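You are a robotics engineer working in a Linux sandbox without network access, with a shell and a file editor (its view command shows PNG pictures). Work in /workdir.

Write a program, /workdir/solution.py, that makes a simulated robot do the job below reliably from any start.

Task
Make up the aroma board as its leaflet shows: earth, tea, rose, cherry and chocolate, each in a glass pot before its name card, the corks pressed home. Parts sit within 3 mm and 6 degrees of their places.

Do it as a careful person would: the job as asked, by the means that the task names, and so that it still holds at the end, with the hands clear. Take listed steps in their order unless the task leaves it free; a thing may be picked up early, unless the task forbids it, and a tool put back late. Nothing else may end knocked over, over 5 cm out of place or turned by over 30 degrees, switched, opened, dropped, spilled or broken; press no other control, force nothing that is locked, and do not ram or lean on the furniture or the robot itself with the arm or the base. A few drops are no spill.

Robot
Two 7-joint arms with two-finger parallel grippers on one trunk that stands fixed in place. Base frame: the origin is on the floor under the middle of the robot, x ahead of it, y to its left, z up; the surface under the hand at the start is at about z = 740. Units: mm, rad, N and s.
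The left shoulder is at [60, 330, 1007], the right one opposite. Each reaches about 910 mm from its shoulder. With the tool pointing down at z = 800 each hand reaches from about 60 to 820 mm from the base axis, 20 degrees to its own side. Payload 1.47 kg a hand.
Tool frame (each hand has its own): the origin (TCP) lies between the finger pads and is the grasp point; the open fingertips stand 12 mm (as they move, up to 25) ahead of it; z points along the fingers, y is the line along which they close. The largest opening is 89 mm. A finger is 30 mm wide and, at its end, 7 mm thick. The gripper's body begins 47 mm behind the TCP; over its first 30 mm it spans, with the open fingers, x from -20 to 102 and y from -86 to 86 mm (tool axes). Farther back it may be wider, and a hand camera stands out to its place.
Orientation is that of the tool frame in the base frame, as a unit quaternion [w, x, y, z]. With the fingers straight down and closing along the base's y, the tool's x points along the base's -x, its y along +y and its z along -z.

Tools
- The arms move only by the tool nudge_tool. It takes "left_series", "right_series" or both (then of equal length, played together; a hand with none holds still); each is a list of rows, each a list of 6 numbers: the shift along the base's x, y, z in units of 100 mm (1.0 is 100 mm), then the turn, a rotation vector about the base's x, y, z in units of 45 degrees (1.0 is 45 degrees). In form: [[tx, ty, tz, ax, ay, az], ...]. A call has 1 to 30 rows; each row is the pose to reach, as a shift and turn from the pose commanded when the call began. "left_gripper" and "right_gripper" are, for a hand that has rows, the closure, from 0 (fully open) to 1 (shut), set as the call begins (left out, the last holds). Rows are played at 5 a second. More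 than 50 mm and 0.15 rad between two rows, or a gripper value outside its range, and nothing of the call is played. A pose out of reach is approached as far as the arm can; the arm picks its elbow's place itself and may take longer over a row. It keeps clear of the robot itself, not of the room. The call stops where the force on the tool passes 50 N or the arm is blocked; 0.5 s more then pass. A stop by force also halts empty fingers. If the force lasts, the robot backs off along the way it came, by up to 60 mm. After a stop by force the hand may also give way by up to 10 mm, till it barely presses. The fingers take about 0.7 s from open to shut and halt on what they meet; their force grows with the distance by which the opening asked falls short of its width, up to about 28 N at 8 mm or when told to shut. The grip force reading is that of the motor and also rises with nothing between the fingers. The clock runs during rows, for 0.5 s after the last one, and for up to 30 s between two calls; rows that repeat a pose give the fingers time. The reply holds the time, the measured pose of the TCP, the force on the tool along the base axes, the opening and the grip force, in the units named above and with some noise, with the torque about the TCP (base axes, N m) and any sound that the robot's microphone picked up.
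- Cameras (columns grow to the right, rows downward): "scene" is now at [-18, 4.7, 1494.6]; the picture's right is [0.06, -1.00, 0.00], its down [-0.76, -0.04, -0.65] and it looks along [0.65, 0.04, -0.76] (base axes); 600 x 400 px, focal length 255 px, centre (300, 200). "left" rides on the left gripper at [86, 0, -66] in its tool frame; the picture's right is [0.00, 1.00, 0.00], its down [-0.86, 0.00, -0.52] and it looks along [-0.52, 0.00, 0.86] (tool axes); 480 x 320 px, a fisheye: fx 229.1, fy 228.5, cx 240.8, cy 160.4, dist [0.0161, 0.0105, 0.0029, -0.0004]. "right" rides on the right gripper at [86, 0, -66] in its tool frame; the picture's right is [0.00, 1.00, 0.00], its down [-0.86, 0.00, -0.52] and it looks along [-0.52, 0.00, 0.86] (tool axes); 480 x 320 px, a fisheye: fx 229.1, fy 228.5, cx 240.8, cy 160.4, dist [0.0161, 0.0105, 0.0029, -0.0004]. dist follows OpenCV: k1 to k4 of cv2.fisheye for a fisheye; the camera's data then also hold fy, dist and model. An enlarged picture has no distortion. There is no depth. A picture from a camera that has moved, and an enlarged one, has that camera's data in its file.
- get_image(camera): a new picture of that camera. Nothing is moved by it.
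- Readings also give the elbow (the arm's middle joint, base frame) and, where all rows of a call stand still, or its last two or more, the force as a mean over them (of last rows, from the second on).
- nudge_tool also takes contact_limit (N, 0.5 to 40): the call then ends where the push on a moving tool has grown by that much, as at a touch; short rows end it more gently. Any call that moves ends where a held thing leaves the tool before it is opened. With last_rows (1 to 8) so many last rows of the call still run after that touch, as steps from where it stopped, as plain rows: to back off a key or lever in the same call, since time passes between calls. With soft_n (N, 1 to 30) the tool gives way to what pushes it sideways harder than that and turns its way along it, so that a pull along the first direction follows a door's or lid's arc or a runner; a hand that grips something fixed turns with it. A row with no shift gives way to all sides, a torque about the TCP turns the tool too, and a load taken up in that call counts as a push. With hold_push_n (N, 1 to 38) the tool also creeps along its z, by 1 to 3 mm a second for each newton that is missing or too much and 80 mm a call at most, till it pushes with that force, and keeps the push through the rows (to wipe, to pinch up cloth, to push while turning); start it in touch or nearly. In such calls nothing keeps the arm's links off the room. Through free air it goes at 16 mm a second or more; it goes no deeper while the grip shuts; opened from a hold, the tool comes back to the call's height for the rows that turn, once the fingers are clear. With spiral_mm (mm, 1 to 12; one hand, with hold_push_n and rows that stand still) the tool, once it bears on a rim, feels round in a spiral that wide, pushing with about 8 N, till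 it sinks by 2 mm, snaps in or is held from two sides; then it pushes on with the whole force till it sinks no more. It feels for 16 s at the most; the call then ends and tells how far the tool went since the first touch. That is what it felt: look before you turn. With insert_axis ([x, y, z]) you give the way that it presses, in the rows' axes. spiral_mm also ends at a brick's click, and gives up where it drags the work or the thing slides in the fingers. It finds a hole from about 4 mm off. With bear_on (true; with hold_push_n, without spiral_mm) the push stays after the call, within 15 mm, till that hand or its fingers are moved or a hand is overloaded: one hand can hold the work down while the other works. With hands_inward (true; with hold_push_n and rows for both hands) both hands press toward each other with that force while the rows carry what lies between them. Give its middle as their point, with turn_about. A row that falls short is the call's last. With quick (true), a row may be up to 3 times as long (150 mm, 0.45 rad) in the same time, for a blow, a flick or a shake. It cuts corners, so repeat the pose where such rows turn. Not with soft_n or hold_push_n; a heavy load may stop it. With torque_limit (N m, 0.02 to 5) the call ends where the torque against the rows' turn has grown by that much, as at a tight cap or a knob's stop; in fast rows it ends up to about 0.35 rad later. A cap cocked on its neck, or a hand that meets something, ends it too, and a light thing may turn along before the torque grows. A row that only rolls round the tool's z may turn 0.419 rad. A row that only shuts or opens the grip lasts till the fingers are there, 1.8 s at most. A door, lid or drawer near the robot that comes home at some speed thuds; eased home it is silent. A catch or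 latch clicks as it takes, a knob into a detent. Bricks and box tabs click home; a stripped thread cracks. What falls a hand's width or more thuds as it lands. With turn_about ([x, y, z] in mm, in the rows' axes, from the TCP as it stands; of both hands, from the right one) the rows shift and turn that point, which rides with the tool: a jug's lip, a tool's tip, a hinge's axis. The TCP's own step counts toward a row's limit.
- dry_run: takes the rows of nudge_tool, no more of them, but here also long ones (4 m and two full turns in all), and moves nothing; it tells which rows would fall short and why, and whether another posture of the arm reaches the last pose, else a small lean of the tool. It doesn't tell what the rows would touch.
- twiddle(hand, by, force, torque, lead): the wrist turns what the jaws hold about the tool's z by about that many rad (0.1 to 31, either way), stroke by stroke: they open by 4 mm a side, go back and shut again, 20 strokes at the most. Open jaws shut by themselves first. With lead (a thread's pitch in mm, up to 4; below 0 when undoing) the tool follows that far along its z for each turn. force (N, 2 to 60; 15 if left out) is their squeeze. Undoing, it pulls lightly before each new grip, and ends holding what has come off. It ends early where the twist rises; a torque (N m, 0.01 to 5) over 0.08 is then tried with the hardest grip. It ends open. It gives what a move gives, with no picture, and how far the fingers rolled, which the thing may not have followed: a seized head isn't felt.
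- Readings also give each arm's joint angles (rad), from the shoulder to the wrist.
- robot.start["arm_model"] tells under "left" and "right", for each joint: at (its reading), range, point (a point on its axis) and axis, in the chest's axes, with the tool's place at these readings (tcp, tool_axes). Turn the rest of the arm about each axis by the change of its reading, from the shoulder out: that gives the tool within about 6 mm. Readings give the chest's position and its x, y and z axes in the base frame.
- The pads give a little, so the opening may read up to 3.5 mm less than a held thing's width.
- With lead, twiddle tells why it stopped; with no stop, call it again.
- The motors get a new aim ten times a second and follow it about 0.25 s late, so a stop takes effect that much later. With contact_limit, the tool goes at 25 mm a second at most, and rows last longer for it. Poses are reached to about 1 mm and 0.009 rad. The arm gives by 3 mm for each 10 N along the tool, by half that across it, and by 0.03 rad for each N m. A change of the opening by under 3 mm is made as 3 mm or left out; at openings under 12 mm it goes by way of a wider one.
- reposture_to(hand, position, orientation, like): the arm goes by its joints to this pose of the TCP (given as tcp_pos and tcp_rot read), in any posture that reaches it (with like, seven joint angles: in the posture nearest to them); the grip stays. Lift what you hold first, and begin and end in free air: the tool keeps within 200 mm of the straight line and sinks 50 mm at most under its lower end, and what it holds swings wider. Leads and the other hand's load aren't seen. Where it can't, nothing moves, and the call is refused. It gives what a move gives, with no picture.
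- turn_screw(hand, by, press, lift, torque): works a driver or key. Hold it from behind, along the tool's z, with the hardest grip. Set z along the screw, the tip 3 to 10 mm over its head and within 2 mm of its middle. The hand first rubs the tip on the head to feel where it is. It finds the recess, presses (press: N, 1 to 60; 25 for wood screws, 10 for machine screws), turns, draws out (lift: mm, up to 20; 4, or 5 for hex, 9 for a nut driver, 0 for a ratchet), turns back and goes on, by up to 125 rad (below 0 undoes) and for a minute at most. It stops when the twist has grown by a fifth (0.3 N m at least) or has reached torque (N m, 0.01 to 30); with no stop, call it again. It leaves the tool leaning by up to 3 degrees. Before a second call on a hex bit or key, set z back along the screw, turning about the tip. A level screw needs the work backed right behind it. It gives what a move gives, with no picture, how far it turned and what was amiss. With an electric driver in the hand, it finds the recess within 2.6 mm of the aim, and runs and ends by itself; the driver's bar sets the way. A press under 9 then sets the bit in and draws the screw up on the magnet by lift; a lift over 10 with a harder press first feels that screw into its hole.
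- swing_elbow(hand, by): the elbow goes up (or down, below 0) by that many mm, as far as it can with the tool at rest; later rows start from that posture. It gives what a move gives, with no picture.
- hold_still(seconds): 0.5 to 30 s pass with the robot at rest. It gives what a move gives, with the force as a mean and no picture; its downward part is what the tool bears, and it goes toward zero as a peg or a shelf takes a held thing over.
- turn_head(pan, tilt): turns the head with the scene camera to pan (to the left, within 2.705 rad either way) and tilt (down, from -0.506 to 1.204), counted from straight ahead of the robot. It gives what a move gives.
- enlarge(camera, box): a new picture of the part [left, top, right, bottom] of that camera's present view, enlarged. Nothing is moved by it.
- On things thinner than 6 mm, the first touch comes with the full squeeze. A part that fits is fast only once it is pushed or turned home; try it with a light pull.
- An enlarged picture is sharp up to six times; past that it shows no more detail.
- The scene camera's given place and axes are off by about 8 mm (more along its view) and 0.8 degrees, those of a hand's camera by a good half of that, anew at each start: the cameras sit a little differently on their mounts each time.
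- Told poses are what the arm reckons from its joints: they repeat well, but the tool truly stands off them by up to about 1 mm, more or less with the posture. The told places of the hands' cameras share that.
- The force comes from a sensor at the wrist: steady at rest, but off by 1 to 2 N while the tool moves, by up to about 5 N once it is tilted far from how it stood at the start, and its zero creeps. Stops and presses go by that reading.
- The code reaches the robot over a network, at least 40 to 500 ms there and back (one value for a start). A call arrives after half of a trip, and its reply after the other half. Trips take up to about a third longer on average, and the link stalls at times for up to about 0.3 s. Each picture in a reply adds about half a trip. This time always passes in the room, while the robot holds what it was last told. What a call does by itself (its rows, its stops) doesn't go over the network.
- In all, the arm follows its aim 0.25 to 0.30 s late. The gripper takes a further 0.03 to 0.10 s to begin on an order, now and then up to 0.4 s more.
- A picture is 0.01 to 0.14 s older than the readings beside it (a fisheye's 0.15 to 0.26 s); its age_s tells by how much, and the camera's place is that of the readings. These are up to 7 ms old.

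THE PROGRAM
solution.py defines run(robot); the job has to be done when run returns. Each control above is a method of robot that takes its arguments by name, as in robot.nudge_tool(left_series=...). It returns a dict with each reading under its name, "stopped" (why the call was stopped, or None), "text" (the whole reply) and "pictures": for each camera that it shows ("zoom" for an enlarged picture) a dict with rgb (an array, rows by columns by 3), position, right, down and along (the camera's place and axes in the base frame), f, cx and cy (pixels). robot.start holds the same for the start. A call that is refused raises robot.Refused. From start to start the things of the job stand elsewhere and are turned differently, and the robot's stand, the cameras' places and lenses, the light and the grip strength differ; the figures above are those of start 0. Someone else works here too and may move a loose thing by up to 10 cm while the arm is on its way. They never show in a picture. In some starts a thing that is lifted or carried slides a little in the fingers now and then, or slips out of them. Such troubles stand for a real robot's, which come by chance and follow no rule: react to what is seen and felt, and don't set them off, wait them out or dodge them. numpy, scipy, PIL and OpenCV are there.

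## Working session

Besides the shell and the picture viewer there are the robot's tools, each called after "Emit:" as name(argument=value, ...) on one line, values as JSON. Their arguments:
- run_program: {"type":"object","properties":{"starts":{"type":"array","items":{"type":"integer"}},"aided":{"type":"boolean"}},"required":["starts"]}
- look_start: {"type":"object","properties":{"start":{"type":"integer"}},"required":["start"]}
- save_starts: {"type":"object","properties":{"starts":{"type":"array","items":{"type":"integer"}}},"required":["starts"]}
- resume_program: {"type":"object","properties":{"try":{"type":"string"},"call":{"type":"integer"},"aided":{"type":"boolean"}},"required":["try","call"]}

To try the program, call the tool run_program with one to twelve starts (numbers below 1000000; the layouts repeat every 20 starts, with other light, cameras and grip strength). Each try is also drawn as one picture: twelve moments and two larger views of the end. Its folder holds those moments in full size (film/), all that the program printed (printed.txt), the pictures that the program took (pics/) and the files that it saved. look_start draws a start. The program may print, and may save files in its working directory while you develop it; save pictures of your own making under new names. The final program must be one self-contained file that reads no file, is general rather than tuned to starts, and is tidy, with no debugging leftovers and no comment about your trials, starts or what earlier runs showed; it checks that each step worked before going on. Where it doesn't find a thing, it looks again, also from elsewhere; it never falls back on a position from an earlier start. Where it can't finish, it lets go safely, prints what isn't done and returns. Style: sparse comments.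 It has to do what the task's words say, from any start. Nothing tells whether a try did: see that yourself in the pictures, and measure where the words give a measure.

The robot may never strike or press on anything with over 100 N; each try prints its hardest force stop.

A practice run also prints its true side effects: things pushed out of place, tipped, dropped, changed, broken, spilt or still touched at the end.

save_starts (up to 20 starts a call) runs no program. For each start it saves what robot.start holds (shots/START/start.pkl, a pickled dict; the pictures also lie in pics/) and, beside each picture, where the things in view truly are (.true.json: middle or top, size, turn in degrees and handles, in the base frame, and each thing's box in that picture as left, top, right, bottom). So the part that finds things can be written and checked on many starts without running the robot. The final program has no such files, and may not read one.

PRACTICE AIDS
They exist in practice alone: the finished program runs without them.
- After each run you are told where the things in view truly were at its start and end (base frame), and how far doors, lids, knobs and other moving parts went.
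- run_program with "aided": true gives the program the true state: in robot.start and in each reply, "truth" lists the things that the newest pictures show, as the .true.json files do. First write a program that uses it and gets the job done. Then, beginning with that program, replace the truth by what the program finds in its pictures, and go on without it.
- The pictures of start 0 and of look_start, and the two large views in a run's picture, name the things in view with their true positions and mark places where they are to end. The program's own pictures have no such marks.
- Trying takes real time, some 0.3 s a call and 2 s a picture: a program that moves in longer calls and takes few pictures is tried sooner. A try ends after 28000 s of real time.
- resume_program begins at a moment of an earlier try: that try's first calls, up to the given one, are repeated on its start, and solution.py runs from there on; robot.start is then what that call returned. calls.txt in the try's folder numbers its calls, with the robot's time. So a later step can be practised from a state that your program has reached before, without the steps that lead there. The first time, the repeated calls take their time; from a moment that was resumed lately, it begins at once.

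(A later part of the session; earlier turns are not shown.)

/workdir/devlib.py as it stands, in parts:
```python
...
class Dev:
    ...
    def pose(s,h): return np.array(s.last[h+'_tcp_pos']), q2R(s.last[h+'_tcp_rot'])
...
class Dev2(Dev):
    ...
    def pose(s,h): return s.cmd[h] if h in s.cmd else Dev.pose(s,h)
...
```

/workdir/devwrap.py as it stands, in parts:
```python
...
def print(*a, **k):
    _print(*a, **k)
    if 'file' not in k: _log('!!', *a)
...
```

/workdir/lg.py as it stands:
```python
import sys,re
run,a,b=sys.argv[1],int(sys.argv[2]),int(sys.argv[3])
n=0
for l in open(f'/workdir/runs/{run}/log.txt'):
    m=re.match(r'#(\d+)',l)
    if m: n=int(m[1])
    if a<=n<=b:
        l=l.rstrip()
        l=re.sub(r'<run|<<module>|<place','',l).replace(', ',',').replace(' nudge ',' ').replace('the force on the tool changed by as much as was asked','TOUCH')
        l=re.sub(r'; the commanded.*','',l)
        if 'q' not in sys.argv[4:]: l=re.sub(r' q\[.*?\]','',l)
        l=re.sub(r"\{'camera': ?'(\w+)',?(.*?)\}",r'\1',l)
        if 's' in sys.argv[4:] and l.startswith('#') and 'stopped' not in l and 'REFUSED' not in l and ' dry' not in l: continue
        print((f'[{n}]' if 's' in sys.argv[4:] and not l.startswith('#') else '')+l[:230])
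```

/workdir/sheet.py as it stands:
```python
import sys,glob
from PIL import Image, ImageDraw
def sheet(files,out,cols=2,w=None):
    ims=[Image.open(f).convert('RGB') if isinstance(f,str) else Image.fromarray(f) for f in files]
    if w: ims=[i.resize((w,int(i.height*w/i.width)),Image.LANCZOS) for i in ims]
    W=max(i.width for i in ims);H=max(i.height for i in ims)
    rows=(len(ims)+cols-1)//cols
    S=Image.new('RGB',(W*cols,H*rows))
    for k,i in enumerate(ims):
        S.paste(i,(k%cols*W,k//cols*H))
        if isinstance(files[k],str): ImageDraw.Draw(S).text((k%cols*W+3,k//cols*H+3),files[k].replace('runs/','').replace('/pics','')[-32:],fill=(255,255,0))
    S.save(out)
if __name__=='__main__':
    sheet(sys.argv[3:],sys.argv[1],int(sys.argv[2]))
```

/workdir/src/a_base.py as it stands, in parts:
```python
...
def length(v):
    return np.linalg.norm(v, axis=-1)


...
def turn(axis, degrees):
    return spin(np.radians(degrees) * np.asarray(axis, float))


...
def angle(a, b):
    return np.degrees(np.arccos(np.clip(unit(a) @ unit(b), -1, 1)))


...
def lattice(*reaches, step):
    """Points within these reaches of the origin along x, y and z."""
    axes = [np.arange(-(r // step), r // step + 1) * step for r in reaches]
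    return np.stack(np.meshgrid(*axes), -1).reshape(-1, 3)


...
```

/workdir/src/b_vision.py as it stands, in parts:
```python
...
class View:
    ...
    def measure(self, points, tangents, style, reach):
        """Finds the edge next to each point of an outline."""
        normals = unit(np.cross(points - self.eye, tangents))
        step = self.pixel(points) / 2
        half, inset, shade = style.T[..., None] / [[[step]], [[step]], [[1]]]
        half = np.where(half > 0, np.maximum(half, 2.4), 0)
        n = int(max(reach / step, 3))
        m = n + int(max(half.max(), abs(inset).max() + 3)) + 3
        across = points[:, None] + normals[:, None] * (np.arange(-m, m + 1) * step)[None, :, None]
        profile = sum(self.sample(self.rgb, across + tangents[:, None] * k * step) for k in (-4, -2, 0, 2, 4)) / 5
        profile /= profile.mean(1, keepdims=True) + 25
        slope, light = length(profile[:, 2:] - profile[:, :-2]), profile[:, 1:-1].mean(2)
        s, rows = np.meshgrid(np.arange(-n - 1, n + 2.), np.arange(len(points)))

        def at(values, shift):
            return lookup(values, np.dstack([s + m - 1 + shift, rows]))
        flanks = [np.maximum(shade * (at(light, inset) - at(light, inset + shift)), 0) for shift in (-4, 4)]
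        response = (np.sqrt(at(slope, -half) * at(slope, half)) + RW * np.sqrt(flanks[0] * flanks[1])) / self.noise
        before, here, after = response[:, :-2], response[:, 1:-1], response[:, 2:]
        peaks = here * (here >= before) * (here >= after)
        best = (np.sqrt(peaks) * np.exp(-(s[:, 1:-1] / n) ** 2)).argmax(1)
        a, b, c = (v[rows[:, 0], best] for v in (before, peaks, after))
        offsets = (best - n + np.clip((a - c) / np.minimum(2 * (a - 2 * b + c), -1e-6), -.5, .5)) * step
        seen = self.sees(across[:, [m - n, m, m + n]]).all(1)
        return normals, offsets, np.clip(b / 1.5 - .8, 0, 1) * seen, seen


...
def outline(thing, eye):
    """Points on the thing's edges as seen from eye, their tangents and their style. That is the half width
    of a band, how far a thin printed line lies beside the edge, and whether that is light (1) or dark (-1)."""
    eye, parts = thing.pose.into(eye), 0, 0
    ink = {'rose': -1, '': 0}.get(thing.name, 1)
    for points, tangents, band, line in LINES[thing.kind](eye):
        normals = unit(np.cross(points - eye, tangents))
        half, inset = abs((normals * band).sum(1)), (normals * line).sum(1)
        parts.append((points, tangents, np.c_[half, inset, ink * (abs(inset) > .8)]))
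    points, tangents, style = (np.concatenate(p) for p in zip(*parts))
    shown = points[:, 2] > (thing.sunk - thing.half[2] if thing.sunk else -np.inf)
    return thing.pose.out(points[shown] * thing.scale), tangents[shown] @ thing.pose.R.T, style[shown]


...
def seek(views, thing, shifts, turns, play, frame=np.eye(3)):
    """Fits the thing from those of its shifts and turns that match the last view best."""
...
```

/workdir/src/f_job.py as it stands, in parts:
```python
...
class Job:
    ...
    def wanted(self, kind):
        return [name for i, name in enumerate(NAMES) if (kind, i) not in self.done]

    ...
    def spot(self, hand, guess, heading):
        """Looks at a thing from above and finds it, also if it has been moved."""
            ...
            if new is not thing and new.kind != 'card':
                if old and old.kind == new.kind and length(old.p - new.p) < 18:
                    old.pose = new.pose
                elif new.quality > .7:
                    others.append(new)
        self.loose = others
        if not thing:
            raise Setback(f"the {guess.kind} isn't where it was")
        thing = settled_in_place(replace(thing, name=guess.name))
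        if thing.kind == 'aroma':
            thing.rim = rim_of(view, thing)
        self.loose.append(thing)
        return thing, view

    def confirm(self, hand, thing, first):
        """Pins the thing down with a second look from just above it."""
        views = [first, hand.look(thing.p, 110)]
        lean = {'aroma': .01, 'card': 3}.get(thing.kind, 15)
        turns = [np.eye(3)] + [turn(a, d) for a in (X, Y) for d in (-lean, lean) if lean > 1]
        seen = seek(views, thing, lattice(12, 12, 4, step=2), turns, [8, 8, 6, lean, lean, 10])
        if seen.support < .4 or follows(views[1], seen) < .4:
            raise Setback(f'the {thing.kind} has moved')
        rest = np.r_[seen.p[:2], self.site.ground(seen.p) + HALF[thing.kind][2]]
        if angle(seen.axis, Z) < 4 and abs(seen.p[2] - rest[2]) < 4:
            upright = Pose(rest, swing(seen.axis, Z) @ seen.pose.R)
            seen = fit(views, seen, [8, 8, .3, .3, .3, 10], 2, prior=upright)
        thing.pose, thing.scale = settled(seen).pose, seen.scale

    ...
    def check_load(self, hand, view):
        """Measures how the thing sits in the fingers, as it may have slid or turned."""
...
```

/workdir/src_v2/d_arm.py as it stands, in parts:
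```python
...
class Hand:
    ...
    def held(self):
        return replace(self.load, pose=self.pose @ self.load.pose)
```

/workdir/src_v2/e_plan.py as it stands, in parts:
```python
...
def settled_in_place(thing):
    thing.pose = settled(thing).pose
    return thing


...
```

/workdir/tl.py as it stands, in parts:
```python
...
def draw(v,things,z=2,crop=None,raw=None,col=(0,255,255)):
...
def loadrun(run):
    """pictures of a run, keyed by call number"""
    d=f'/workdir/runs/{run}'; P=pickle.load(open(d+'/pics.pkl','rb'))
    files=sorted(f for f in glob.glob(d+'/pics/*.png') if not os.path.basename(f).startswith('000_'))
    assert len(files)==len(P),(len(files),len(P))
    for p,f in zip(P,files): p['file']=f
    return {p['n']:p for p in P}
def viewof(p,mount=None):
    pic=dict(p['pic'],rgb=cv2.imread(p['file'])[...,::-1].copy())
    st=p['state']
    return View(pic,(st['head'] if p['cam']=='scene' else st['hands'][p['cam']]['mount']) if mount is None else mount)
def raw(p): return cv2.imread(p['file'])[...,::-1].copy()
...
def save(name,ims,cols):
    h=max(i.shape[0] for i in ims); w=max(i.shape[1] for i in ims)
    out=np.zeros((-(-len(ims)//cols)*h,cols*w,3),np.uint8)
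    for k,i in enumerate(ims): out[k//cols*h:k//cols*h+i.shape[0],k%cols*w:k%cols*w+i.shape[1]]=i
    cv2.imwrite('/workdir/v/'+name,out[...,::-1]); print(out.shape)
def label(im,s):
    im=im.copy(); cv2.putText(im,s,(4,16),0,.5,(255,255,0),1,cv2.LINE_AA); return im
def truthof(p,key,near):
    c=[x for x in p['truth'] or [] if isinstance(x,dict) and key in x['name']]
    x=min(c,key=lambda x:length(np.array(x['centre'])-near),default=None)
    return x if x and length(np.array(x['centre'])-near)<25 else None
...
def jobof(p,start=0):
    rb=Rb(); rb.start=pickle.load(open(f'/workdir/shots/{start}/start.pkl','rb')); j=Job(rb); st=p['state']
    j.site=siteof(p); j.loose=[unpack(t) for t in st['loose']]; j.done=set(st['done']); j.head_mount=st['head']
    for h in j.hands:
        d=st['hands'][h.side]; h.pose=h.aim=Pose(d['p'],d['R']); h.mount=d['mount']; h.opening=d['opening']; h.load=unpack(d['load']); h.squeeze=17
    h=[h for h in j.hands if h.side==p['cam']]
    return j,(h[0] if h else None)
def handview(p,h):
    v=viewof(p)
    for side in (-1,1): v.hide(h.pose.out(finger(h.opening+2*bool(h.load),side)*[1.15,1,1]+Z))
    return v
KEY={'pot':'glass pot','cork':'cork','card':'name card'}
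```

```bash
cd /workdir && sed -i 's/eye, parts = thing.pose.into(eye), 0, 0/eye, parts = thing.pose.into(eye), []/' src/b_vision.py && sed -n 108,160p src/b_vision.py | grep -n "0, 0$" | head -20; time python u11.py
```

```text
4:            yield *segment(end - 2.5 * X, end + 2.5 * X, 2), 0, 0
6:        yield *segment([x, -BOARD_END, 0], [x, BOARD_END, 0], 24), 0, 0
8:        yield *segment([BOARD_FRONT, y, 0], [BOARD_BACK, y, 0], 10), 0, 0
19:            yield *segment([-face, side * w, -h], [-face, side * w, h], 14), 0, 0
23:            yield *segment([-face, -w, side * h], [-face, w, side * h], 12), 0, 0
25:                yield *segment([-t, y, side * h], [t, y, side * h], 3), 0, 0
42:        yield points[shown], tangents[shown], 0, 0
48:    yield points @ R.T, tangents @ R.T, 0, 0
012_start0 100 spot rose [ 4.23 -0.1  -0.1   0.41  0.1   0.82]
012_start0 88 hand tea [ 7.41 -0.18 -3.17  9.2   0.05  0.41]
012_start0 90 hand tea [-1.43 -1.28 -6.47  0.45  0.03  1.  ]
012_start1 70 hand earth [-0.56 -0.46 -6.02  0.45  0.69  0.96]
012_start1 95 hand tea [-1.62  0.5  -4.69  0.38  0.14  1.  ]
012_start2 52 spot earth [ 0.31 -0.24  0.5   1.02 -2.25  0.81]
012_start2 65 hand earth [-2.06  0.84 -5.84  0.27  0.67  1.  ]
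012_start2 67 hand earth [-1.74 -0.62 -5.16  0.09  1.13  0.97]
012_start2 102 spot rose [ 2.11  0.51 -0.66  2.76  0.05  0.82]
012_start2 90 hand tea [-1.73 -1.13 -5.83 -0.69 -0.89  0.98]
012_start3 68 hand earth [-1.77  0.74 -6.22  0.82 -0.01  1.  ]
012_start3 111 spot rose [ 2.71  0.31 -0.8   3.21 -0.28  0.82]
012_start3 99 hand tea [-1.78 -1.15 -3.7   0.09  0.01  0.85]
012_start3 101 hand tea [-0.75  1.07 -3.51 -0.43 -0.08  0.87]
012_start3 172 hand cherry [-2.06 -1.61 -6.13  0.81  0.15  0.97]
012_start4 52 spot earth [ -1.81   0.78   0.46   0.49 -11.53   0.77]
012_start4 55 confirm earth [  3.63  -0.85  -3.95   0.38 -11.64   0.77]
012_start4 64 hand earth [-1.38  0.   -5.91  0.45  0.12  0.95]
012_start4 115 hand rose [ 0.31  0.27 -2.59  0.36  0.4   1.  ]
012_start5 70 not seated {'name': 'earth name card', 'centre': [666.0, 144.0, 802.0], 'size': [50.0, 5.0, 80.0], 'yaw': -90.0, 'tilt': 2, 'foot_top_z': [762.0, 842.0]}
012_start5 100 spot rose [ 4.71  0.08 -0.48  0.44 -0.49  0.89]
012_start5 116 hand rose [ 0.81  0.38  2.64 -0.84  0.8   0.86]
012_start5 163 hand chocolate [ 0.64 -0.21 -2.84  0.29 -0.04  0.95]
012_start5 165 hand chocolate [-1.06  1.57 -4.02 -0.34  0.32  0.97]
012_start5 126 spot cherry [-0.31  0.17 -0.02  0.34  2.53  0.92]
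012_start6 237 not seated {'name': 'rose name card', 'centre': [672.0, 49.0, 780.0], 'size': [50.0, 5.0, 80.0], 'yaw': -90.0, 'tilt': 90, 'foot_top_z': [778.0, 783.0]}
012_start6 62 hand earth [-2.05  0.5  -5.79  0.51 -0.24  0.95]
012_start6 64 hand earth [-1.49  0.36 -5.18 -0.42 -0.15  0.92]
012_start6 99 spot rose [ 2.78 -0.68 -0.39  2.63  0.06  0.9 ]
012_start6 145 hand rose [ 0.91  0.22 -3.71  1.28  0.08  0.69]
012_start6 180 hand rose [ 2.55 -1.3  -1.37 -3.87 -0.04  0.57]
012_start6 182 hand rose [ 2.05  0.03 -3.42 -3.48 -0.13  0.61]
012_start6 74 spot tea [ 0.06 -0.56  0.58  0.84  3.73  0.83]
012_start6 88 hand tea [-0.8  -1.51 -6.4  -0.29 -0.35  1.  ]
012_start7 85 hand tea [-3.96 -0.36 -9.24  0.27 -0.5   0.9 ]
012_start7 87 hand tea [-1.09  0.81 -5.38  0.51 -0.02  0.94]
012_start8 73 spot tea [-2.25 -1.84  0.27  0.15 10.37  0.77]
012_start8 76 confirm tea [ 2.95 -0.55  0.35  0.08  6.41  0.77]
012_start8 85 hand tea [-2.92 -0.07 -8.31  0.57 -0.51  0.86]
012_start8 87 hand tea [-1.15 -1.39 -5.59 -0.04 -0.33  0.94]
012_start8 97 spot rose [ 3.17 -0.51 -0.51  3.12 -0.52  0.87]
012_start8 136 hand cherry [-3.03  0.63 -9.52  0.02 -0.19  0.97]
012_start8 138 hand cherry [-1.17  1.59 -5.92  0.94 -0.27  0.97]
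012_start9 64 hand earth [ -2.87  -1.09 -10.61   0.2    0.05   0.98]
012_start9 191 hand chocolate [ -3.51  -0.14 -10.12  -0.43  -0.32   1.  ]
012_start9 213 hand chocolate [-0.    0.35 -6.63 -1.94 -0.03  0.8 ]
012_start9 215 hand chocolate [-2.46 -0.37 -9.68 -0.32  0.07  1.  ]
012_start10 51 spot earth [ 1.43  0.45  0.51  0.51 -4.38  0.74]
012_start10 63 spot earth [ 1.93  0.26 -0.3   0.17 -5.78  0.84]
012_start10 83 inspect earth [ 1.81 -0.06 -2.78 -1.91  0.18  0.93]
012_start10 113 spot rose [  1.61   0.85   0.76   0.13 -14.16   0.72]
012_start10 117 confirm rose [  3.86  -0.53   0.83   0.02 -13.26   0.72]
012_start10 236 hand chocolate [-1.28  1.34 -4.31  0.6   0.04  1.  ]
012_start10 238 hand chocolate [-1.29 -1.42 -5.32  0.24  0.43  0.98]
012_start10 101 hand tea [-0.82  1.68 -5.46  0.24  0.36  0.97]
012_start10 103 hand tea [-0.68 -1.27 -4.73  0.58  0.42  0.97]
012_start10 214 hand cherry [-1.55  0.41 -4.56  0.55 -0.16  0.98]
012_start11 56 the card has moved
012_start11 216 not seated None
012_start11 52 spot earth [ 0.    0.    0.    0.59 10.45  0.85]
spot 53 [ 0.47  0.03 -0.07  0.73 -0.26  0.92] [1.28 0.47 0.42 0.73 3.45 0.1 ]
confirm 52 [ 0.15  0.05  0.37  0.18 -0.21  0.92] [0.89 0.3  0.72 0.08 2.64 0.1 ]
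hand 109 [-0.24 -0.07 -1.65  0.07  0.06  0.94] [1.29 0.6  3.12 1.15 0.4  0.09]
inspect 46 [ 0.01 -0.16 -0.54  0.21 -0.04  0.96] [0.42 0.38 0.67 0.43 0.31 0.06]
real	1m11.478s
user	1m11.920s
sys	0m1.147s
```

```bash
cd /workdir && cat > u13.py <<'E'
from tl import *
ims=[]
for run,n in (('012_start7',85),('012_start9',64),('012_start9',191),('012_start10',113),('012_start4',52),('012_start8',73)):
    p=loadrun(run)[n]; j,h=jobof(p); v=handview(p,h); h.look=lambda *a: v
    if h.load: j.check_load(h,v); t=h.held()
    else:
        name=j.wanted('card')[0]; g=[t for t in j.loose if t.kind=='card' and t.name==name][0]; g.sunk=16; j.travel=lambda *a,**k: None
        t,_=j.spot(h,g,0)
    ims.append(label(draw(v,[t],3,1.3,raw(p)),f'{run} {n}'))
save('a.png',ims,3)
E
python u13.py
```

```text
(880, 1320, 3)
```

View /workdir/v/a.png

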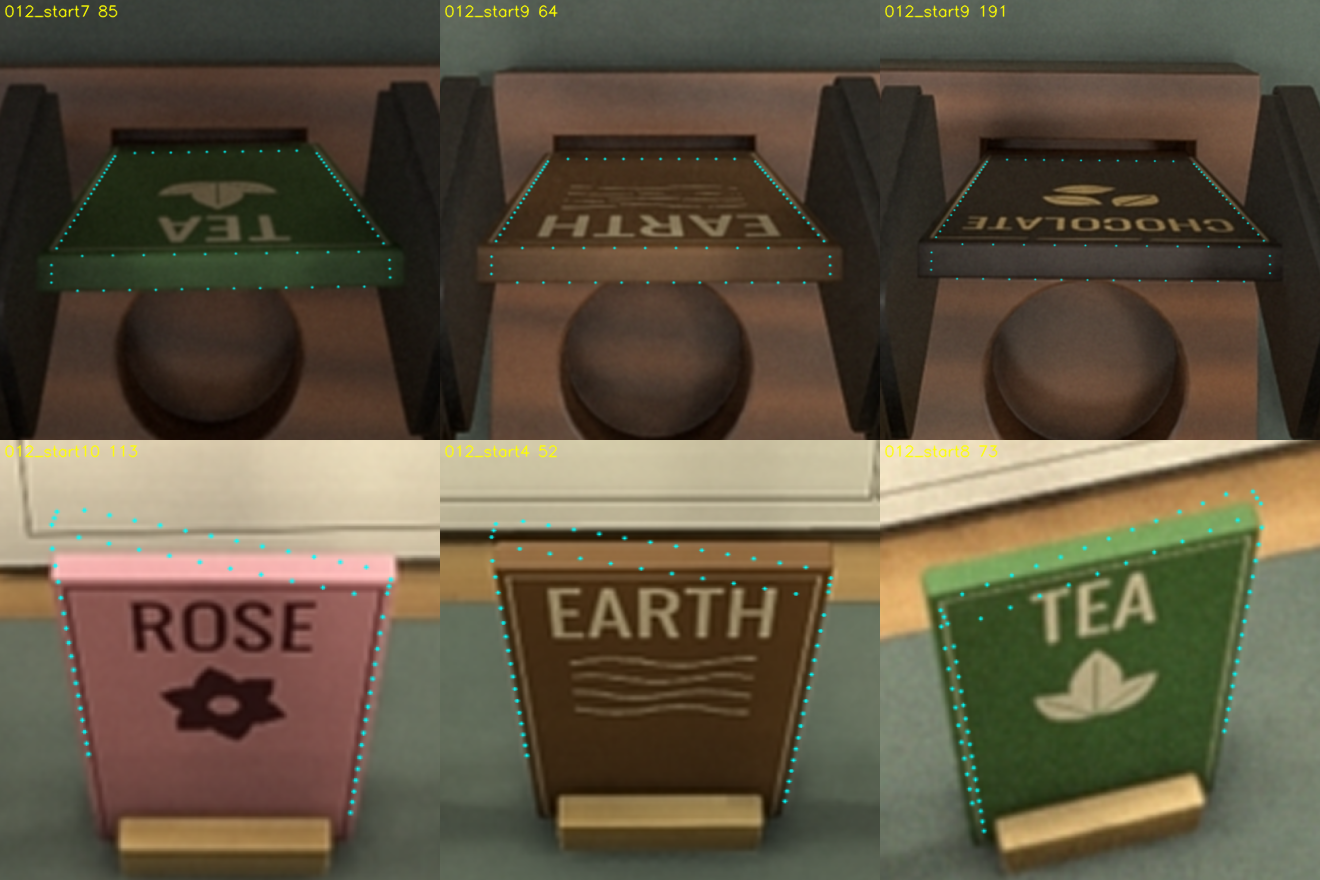

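```bash
cd /workdir && python - <<'E'
p='src/b_vision.py'; s=open(p).read()
s=s.replace("""        n = int(max(reach / step, 3))
""","""        reach = np.maximum(np.maximum(reach / step, 3), FW * abs(inset * shade))
        n = int(reach.max())
""")
s=s.replace("""        best = (np.sqrt(peaks) * np.exp(-(s[:, 1:-1] / n) ** 2)).argmax(1)
""","""        near = abs(s[:, 1:-1]) / reach
        best = (peaks ** np.where(shade, 2, .5) * np.exp(-near ** 2) * (near <= 1)).argmax(1)
""")
s=s.replace("RW = 3.","RW = 3.\nFW = 1.7")
open(p,'w').write(s)
p='src/f_job.py'; s=open(p).read()
s=s.replace("""        thing = settled_in_place(replace(thing, name=guess.name))
""","""        thing.name = guess.name
        if card:
            turns = [turn(thing.axis, yaw) for yaw in range(-18, 19, 3)]
            thing = seek([view], thing, lattice(8, 8, 0, step=1), turns, [8, 8, 1.5, 2, 2, 10])
        thing = settled_in_place(thing)
""")
s=s.replace("""        turns = [np.eye(3)] + [turn(a, d) for a in (X, Y) for d in (-lean, lean) if lean > 1]
""","""        turns = [np.eye(3)] + [turn(a, d) for a in (X, Y) for d in (-lean, lean) if lean > 1]
        turns += [turn(thing.axis, yaw) for yaw in (-10, -5, 5, 10) if thing.kind == 'card']
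""")
open(p,'w').write(s)
E
time python u11.py
```

```text
012_start0 88 hand tea [ 7.32  0.   -1.04  9.42  0.09  0.41]
012_start1 56 confirm earth [-0.14  0.38 -5.13  0.56  0.63  1.  ]
012_start1 70 hand earth [ 0.46  0.14 -5.08  1.66  0.33  0.92]
012_start3 172 hand cherry [-0.22 -0.41 -3.34  1.81  0.07  0.84]
012_start4 115 hand rose [ 0.21  0.15 -2.77  0.44  0.32  1.  ]
012_start4 88 hand tea [-0.82  0.04 -3.91  0.24 -0.02  0.91]
012_start5 116 hand rose [ 0.65  0.5   2.54 -0.81  0.92  0.84]
012_start5 163 hand chocolate [ 0.4  -0.12 -3.18  0.33 -0.07  0.94]
012_start5 126 spot cherry [-0.41  0.21 -0.13  0.69  2.79  0.92]
012_start6 237 not seated {'name': 'rose name card', 'centre': [672.0, 49.0, 780.0], 'size': [50.0, 5.0, 80.0], 'yaw': -90.0, 'tilt': 90, 'foot_top_z': [778.0, 783.0]}
012_start6 145 hand rose [ 0.65  0.42 -4.61  1.38  0.09  0.69]
012_start6 180 hand rose [ 1.04 -0.   -6.77 -3.24 -0.04  0.61]
012_start6 182 hand rose [ 1.65  0.44 -4.92 -3.34 -0.07  0.59]
012_start9 213 hand chocolate [-0.33  0.3  -7.03 -1.94  0.01  0.81]
012_start9 215 hand chocolate [-0.35 -0.16 -8.62 -0.66  0.12  0.62]
012_start10 76 hand earth [-0.26 -0.55  3.46 -0.48 -0.15  0.79]
012_start10 236 hand chocolate [-1.12  1.21 -3.25  0.69 -0.03  0.88]
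012_start11 216 not seated None
spot 53 [ 0.29  0.   -0.56  0.65  0.06  0.99] [0.57 0.31 0.42 0.41 0.55 0.04]
confirm 53 [-0.13  0.1   0.38  0.18  0.15  0.99] [0.27 0.24 0.91 0.08 0.44 0.04]
hand 109 [ 0.15 -0.07 -0.18  0.09  0.06  0.93] [0.81 0.37 1.83 1.17 0.41 0.09]
inspect 47 [-0.07 -0.18 -0.5   0.19 -0.01  0.94] [0.46 0.36 0.58 0.49 0.32 0.05]
real	1m27.791s
user	1m23.656s
sys	0m2.411s
```

```bash
cd /workdir && cat > u13.py <<'E'
from tl import *
ims=[]
for run,n in (('012_start0',88),('012_start1',70),('012_start4',88),('012_start4',115),('012_start6',180),('012_start9',213)):
    p=loadrun(run)[n]; j,h=jobof(p); v=handview(p,h); h.look=lambda *a: v
    b=h.held(); j.check_load(h,v); t=h.held(); tr=truthof(p,t.name+' name',t.p); print(b.p,t.p,tr['centre'],angle(b.axis,Z),angle(t.axis,Z),tr['tilt'])
    r=raw(p).astype(float); r[v.blind>0]*=(.6,.6,1.6)
    ims.append(label(draw(v,[t],3,1.3,r*1.4),f'{run} {n}'))
save('a.png',ims,3)
E
python u13.py
```

```text
[665.54 122.1  835.76] [675.8  122.33 834.45] [669.0, 122.0, 836.0] 0.22367654509078247 13.419736141443604 4
[663.98 144.23 834.83] [665.81 144.14 835.13] [666.0, 144.0, 841.0] 0.13503258227763992 2.660986852546106 1
[666.17 122.55 834.99] [666.02 123.49 831.5 ] [667.0, 122.0, 836.0] 0.1108950359629813 1.2413078975774419 1
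[664.1   52.1  836.39] [663.35  52.54 832.5 ] [662.0, 51.0, 836.0] 0.20362552360479347 0.4362992659042023 0
[664.4   48.75 836.3 ] [663.71  49.18 829.72] [663.0, 50.0, 837.0] 0.08961993265429749 0.7618919244196362 4
[ 664.52 -343.32  835.49] [ 662.84 -343.45  825.13] [663.0, -344.0, 832.0] 0.1617946211073745 0.05804664704485914 2
(880, 1320, 3)
```

View /workdir/v/a.png

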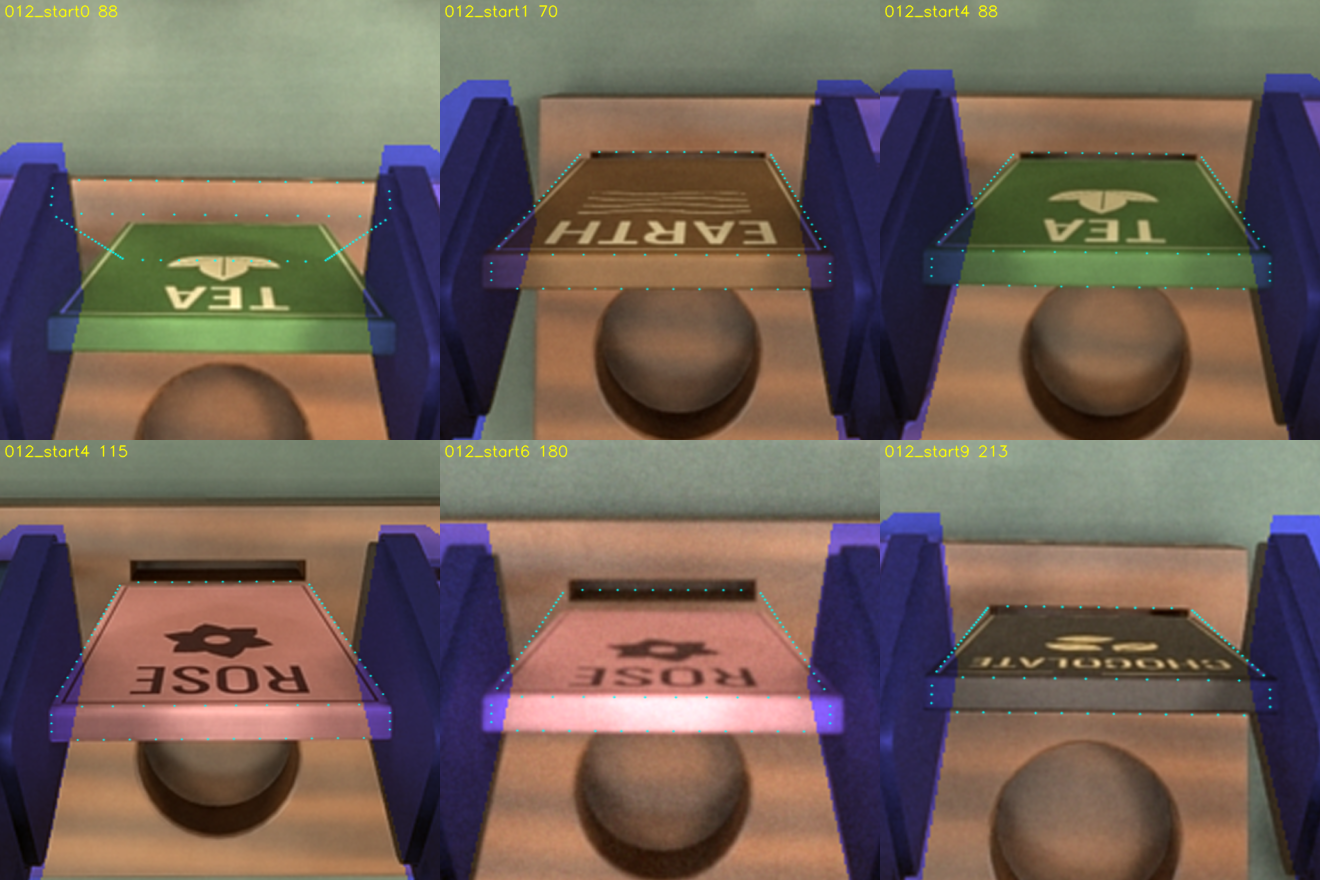

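```bash
cd /workdir && cat > u14.py <<'E'
# in-hand fits without / with finger mask, first picture of each carry
from tl import *
import collections
E=collections.defaultdict(list)
AK={'earth':'clod','tea':'tea ball','rose':'rose bud','cherry':'cherry','chocolate':'praline'}
for s in range(12):
    run=f'012_start{s}'; R=loadrun(run); prev=''
    for n,p in R.items():
        who,prev0=p['who'],prev; prev=who
        if p['cam']=='scene' or not who.startswith('look<deliver') or 'confirm' not in prev0: continue
        j,h=jobof(p); b=h.held(); k=b.kind
        c=[x for x in p['truth'] if isinstance(x,dict) and (KEY[k] in x['name'] if k!='aroma' else AK[b.name] in x['name'] and 'card' not in x['name'])]
        tr=min(c,key=lambda x:length(b.p-x['centre']),default=None)
        if not tr or length(b.p-tr['centre'])>25: continue
        out=[]
        for masked in (1,0):
            j,h=jobof(p); j.check_load(h,handview(p,h) if masked else viewof(p)); t=h.held()
            e=np.r_[t.p-tr['centre'],0 if k=='aroma' else angle(t.axis,Z)-tr['tilt'],t.support]; E[k,masked].append(e); out.append(e)
        e0=b.p-tr['centre']; E[k,'before'].append(e0)
        if length(e0)>4 or length(out[1][:3])>3.3 or abs(out[1][3])>2: print(run,n,k,b.name,'before',e0.round(1),'tilt',tr['tilt'],round(angle(b.axis,Z)),'masked',out[0].round(1),'free',out[1].round(1))
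for k,e in E.items(): print(k,len(e),np.mean(e,0),np.std(e,0))
E
time python u14.py
```

```text
012_start1 70 card earth before [-2.   0.2 -6.2] tilt 1 0 masked [-0.2  0.1 -5.9  1.7  0.9] free [ 0.   0.2 -1.  -0.   0.9]
012_start1 262 pot  before [-0.8 -1.3  7. ] tilt 3 0 masked [-0.4 -2.2 -0.4 -1.7  0.8] free [-1.8 -0.9 -1.  -2.8  0.8]
012_start3 492 aroma chocolate before [ 0.8 -0.6  1. ] tilt 0 0 masked [ 2.2 -1.2 -0.1  0.   0.9] free [ 4.6 -2.6  3.1  0.   0.9]
012_start4 350 aroma tea before [ 2.3 -0.6  0. ] tilt 0 0 masked [ 3.4 -0.5 -0.9  0.   1. ] free [ 1.   0.1 -3.6  0.   1. ]
012_start4 372 aroma rose before [-3.4  1.2 -3.6] tilt 0 0 masked [-3.   1.1 -3.5  0.   0.9] free [ 0.3  0.3 -0.7  0.   1. ]
012_start4 419 aroma chocolate before [ 2.8 -0.3 -0.3] tilt 94 0 masked [ 1.4  0.  -0.4  0.   0.8] free [ 2.8 -0.   2.   0.   0.9]
012_start4 581 cork  before [ 0.1  0.4 -4.4] tilt 21 0 masked [ 1.3  0.7  1.5 -0.2  0.6] free [-3.   1.5 -3.2 -1.5  0.6]
012_start5 63 card earth before [ 0.4 -0.1  6.9] tilt 1 0 masked [ 0.7 -1.   0.4 -0.8  1. ] free [ 0.7 -1.1  0.  -0.8  1. ]
012_start5 364 aroma tea before [ 2.2 -0.8  2.1] tilt 0 0 masked [ 2.7 -1.3 -1.5  0.   1. ] free [ 2.6 -1.3 -1.7  0.   1. ]
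012_start5 387 aroma rose before [ 0.3 -0.2  1.5] tilt 0 0 masked [ 0.9 -0.5  0.8  0.   0.9] free [ 4.  -1.1  4.2  0.   0.9]
012_start5 436 aroma chocolate before [0.6 0.3 1.9] tilt 0 0 masked [1.1 0.6 0.8 0.  0.8] free [2.3 1.3 2.  0.  0.8]
012_start5 468 cork  before [ 0.6 -0.7 -3.4] tilt 22 0 masked [  0.9  -1.7  -5.8 -21.5   0.5] free [  1.1  -1.8  -5.6 -21.9   0.5]
012_start6 113 card rose before [0.4 0.2 5.2] tilt 0 0 masked [-0.3 -0.7  0.4  0.4  0.9] free [-0.5 -0.6 -0.3  0.2  1. ]
012_start7 185 card chocolate before [-2.2 -1.7 -1.5] tilt 0 0 masked [-2.5 -1.7 -1.9  0.4  0.9] free [-2.5 -1.6 -1.8  0.3  1. ]
012_start7 384 aroma rose before [-3.1 -0.5 -2.9] tilt 0 0 masked [-3.3 -0.5  0.2  0.   1. ] free [-3.4 -0.7 -0.5  0.   0.9]
012_start8 387 aroma cherry before [-1.1 -0.7  1.1] tilt 0 0 masked [-4.8  0.2 -3.   0.   1. ] free [-4.9  0.2 -3.   0.   0.9]
012_start9 287 pot  before [-1.8 -0.7 -2.2] tilt 3 0 masked [-1.9  0.2 -2.  -2.7  0.8] free [-1.6  0.3 -1.5 -2.8  0.8]
012_start9 491 aroma cherry before [-0.1 -0.7 -0.3] tilt 0 0 masked [-3.9 -0.2 -4.4  0.   1. ] free [-4.1 -0.3 -4.3  0.   1. ]
012_start10 76 card earth before [-0.6  0.   4.8] tilt 2 0 masked [ 0.4 -0.2  1.9 -0.5  0.8] free [ 0.4  0.  -2.1  0.3  0.8]
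012_start10 127 card rose before [ 4.5  0.6 -0.2] tilt 0 0 masked [ 2.9  1.1 -3.8  0.2  0.7] free [ 0.6  0.4 -1.   0.3  0.8]
012_start10 236 card chocolate before [ 0.8  1.  -0.4] tilt 0 0 masked [-0.4  1.6 -4.8  0.7  0.9] free [ 0.8  0.6 -3.5  0.5  0.9]
012_start11 65 card earth before [ 1.8 -0.1  0. ] tilt 0 0 masked [ 1.7 -0.7 -3.   0.4  0.7] free [10.8 -1.2 -7.4 14.1  0.4]
('card', 1) 50 [ 0.21 -0.1  -0.9   0.49  0.92] [1.54 1.03 1.64 1.33 0.1 ]
('card', 0) 50 [ 0.2  -0.13 -0.77  0.45  0.91] [1.89 1.01 1.19 1.97 0.1 ]
('card', 'before') 50 [ 0.02 -0.19  0.14] [1.4  0.77 1.76]
('pot', 1) 35 [-0.45 -0.23 -0.07  0.1   0.97] [1.16 0.95 0.8  0.77 0.05]
('pot', 0) 35 [-0.31 -0.23  0.11  0.06  0.97] [1.14 0.91 0.79 0.86 0.04]
('pot', 'before') 35 [-0.44 -0.34 -0.06] [1.29 0.53 1.54]
('aroma', 1) 35 [ 0.18 -0.2  -0.85  0.    0.96] [2.4  0.71 1.77 0.   0.07]
('aroma', 0) 35 [ 0.56 -0.3  -0.26  0.    0.95] [2.08 0.83 1.69 0.   0.05]
('aroma', 'before') 35 [ 0.14 -0.3  -0.03] [1.48 0.67 1.49]
('cork', 1) 7 [ 0.23 -0.64 -1.4  -2.75  0.85] [0.96 0.73 2.05 7.69 0.21]
('cork', 0) 7 [-0.35 -0.53 -2.01 -3.01  0.79] [1.39 0.98 1.68 7.75 0.15]
('cork', 'before') 7 [ 0.07 -0.17 -1.97] [0.69 0.4  1.4 ]
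real	0m28.751s
user	0m26.212s
sys	0m1.699s
```

```bash
cd /workdir && python lg.py 012_start5 452 490 s | grep '\*' | cut -c1-190;  python lg.py 012_start4 565 609 s | grep '\*' | cut -c1-190; cat > u13.py <<'E'
from tl import *
ims=[]
for run,ns in (('012_start5',(455,459,468)),('012_start4',(569,572,581))):
  R=loadrun(run)
  for n in ns:
    n=min(R,key=lambda m:abs(m-n)); p=R[n]; j,h=jobof(p); v=viewof(p)
    t=h.held() if h.load else min([t for t in j.loose if t.kind=='cork'],key=lambda t:length(t.p-h.pose.p))
    print(n,p['who'],truthof(p,'cork',t.p),t.p,t.axis)
    ims.append(label(draw(v,[t],3,1.6,raw(p)),f'{run} {n}'))
save('a.png',ims,3)
E
python u13.py
```

```text
[452]  * keep_best
[452]  * choose ==== cork 0 cork@[470.5,-233.2,755.3] rot[-30.1,5.0,158.6] s0.84 q0.97 left cost0.7 aside=False
[455]  * spot cork@[468.6,-232.9,753.3] rot[0.0,0.0,0.0] s0.94 q1.00 TRUE d[-1.4,-0.9,-5.7] tilt28 yaw83.0
[458]  * confirm cork@[470.8,-233.0,755.1] rot[7.8,1.4,-159.6] s0.94 q1.00 TRUE d[0.8,-1.0,-3.9] tilt28 yaw83.0
[464]  * fetch cost1.1 width47.0 head-25 load cork@[-0.7,0.0,24.7] rot[177.3,0.0,31.3] s0.94 q1.00
[468]  * check_load cork@[-0.9,0.9,27.2] rot[-177.2,-0.0,-31.7] s0.46 q1.00 TRUE d[0.9,-1.7,-5.8] tilt22 yaw92.0
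[468]  * find_seat [610.7,142.3,814.6] board@[610.2,1.7,776.6] rot[-0.0,-0.0,0.1] s0.85 q0.00
[470]  * check_load cork@[1.7,1.4,25.0] rot[-178.5,0.0,-22.8] s0.51 q1.00 TRUE d[3.7,-2.6,-2.6] tilt22 yaw92.0
[472]  * check_load cork@[1.7,1.4,25.1] rot[-178.5,0.0,-22.4] s0.50 q1.00 TRUE d[3.1,-2.7,-2.9] tilt16 yaw92.0
[478]  * inspect cork:earth@[610.8,143.9,816.4] rot[0.2,0.8,0.1] s0.92 q0.00 off[0.7,-1.7,1.8] TRUE d[0.8,-1.1,-0.6] tilt0 yaw92.0
[490]  * press True
[490]  * choose ==== cork 1 cork@[767.9,-254.1,761.0] rot[0.0,0.0,0.0] s1.00 q0.92 right cost0.6 aside=False
[567]  * press True
[567]  * choose ==== cork 4 cork@[476.5,-96.6,755.2] rot[26.8,10.5,-134.9] s1.00 q1.03 right cost2.6 aside=False
[570]  * spot cork@[469.6,-98.2,750.8] rot[0.0,0.0,0.0] s0.67 q0.97 TRUE d[-2.4,1.8,-9.2] tilt37 yaw166.0
[573]  * confirm cork@[473.8,-99.0,755.7] rot[-23.8,2.7,165.5] s0.67 q0.97 TRUE d[1.8,1.0,-4.3] tilt37 yaw166.0
[577]  * fetch cost1.3 width47.0 head2 load cork@[-0.6,0.0,24.4] rot[180.0,0.0,0.0] s0.67 q0.97
[581]  * check_load cork@[0.5,-0.3,18.6] rot[-176.7,0.8,33.4] s0.62 q0.97 TRUE d[1.2,0.8,1.4] tilt21 yaw165.0
[581]  * find_seat [610.4,-91.9,814.4] board@[610.8,51.5,776.4] rot[0.0,-0.0,0.2] s0.82 q0.00
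[583]  * check_load cork@[0.9,-0.3,18.5] rot[-176.5,0.9,33.6] s0.72 q0.97 TRUE d[2.1,0.0,0.7] tilt2 yaw166.0
[596]  * inspect cork:chocolate@[610.5,-92.2,816.1] rot[0.4,-0.2,0.2] s0.82 q0.00 off[-0.8,0.4,1.7] TRUE d[1.5,1.8,-0.9] tilt0 yaw167.0
[607]  * press True
455 look<spot<fetch {'name': 'wide cork stopper', 'centre': [470.0, -232.0, 759.0], 'size': [47.0, 47.0, 24.0], 'yaw': 83.0, 'tilt': 28, 'foot_top_z': [736.0, 781.0]} [ 470.51 -233.25  755.25] [-0.35  0.12  0.93]
458 look<confirm<fetch {'name': 'wide cork stopper', 'centre': [470.0, -232.0, 759.0], 'size': [47.0, 47.0, 24.0], 'yaw': 83.0, 'tilt': 28, 'foot_top_z': [736.0, 781.0]} [ 468.64 -232.95  753.29] [0. 0. 1.]
468 look<deliver<place<run {'name': 'wide cork stopper', 'centre': [559.0, 160.0, 846.0], 'size': [47.0, 47.0, 24.0], 'yaw': 92.0, 'tilt': 22, 'foot_top_z': [825.0, 866.0]} [559.58 159.33 842.63] [ 0. -0.  1.]
570 look<spot<fetch {'name': 'wide cork stopper', 'centre': [472.0, -100.0, 760.0], 'size': [47.0, 47.0, 24.0], 'yaw': 166.0, 'tilt': 37, 'foot_top_z': [734.0, 786.0]} [476.51 -96.63 755.17] [-0.28 -0.26  0.92]
573 look<confirm<fetch {'name': 'wide cork stopper', 'centre': [472.0, -100.0, 760.0], 'size': [47.0, 47.0, 24.0], 'yaw': 166.0, 'tilt': 37, 'foot_top_z': [734.0, 786.0]} [469.61 -98.18 750.83] [0. 0. 1.]
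581 look<deliver<place<run {'name': 'wide cork stopper', 'centre': [530.0, -93.0, 846.0], 'size': [47.0, 47.0, 24.0], 'yaw': 165.0, 'tilt': 21, 'foot_top_z': [824.0, 868.0]} [530.07 -92.56 841.64] [ 0.01 -0.    1.  ]
(880, 1320, 3)
```

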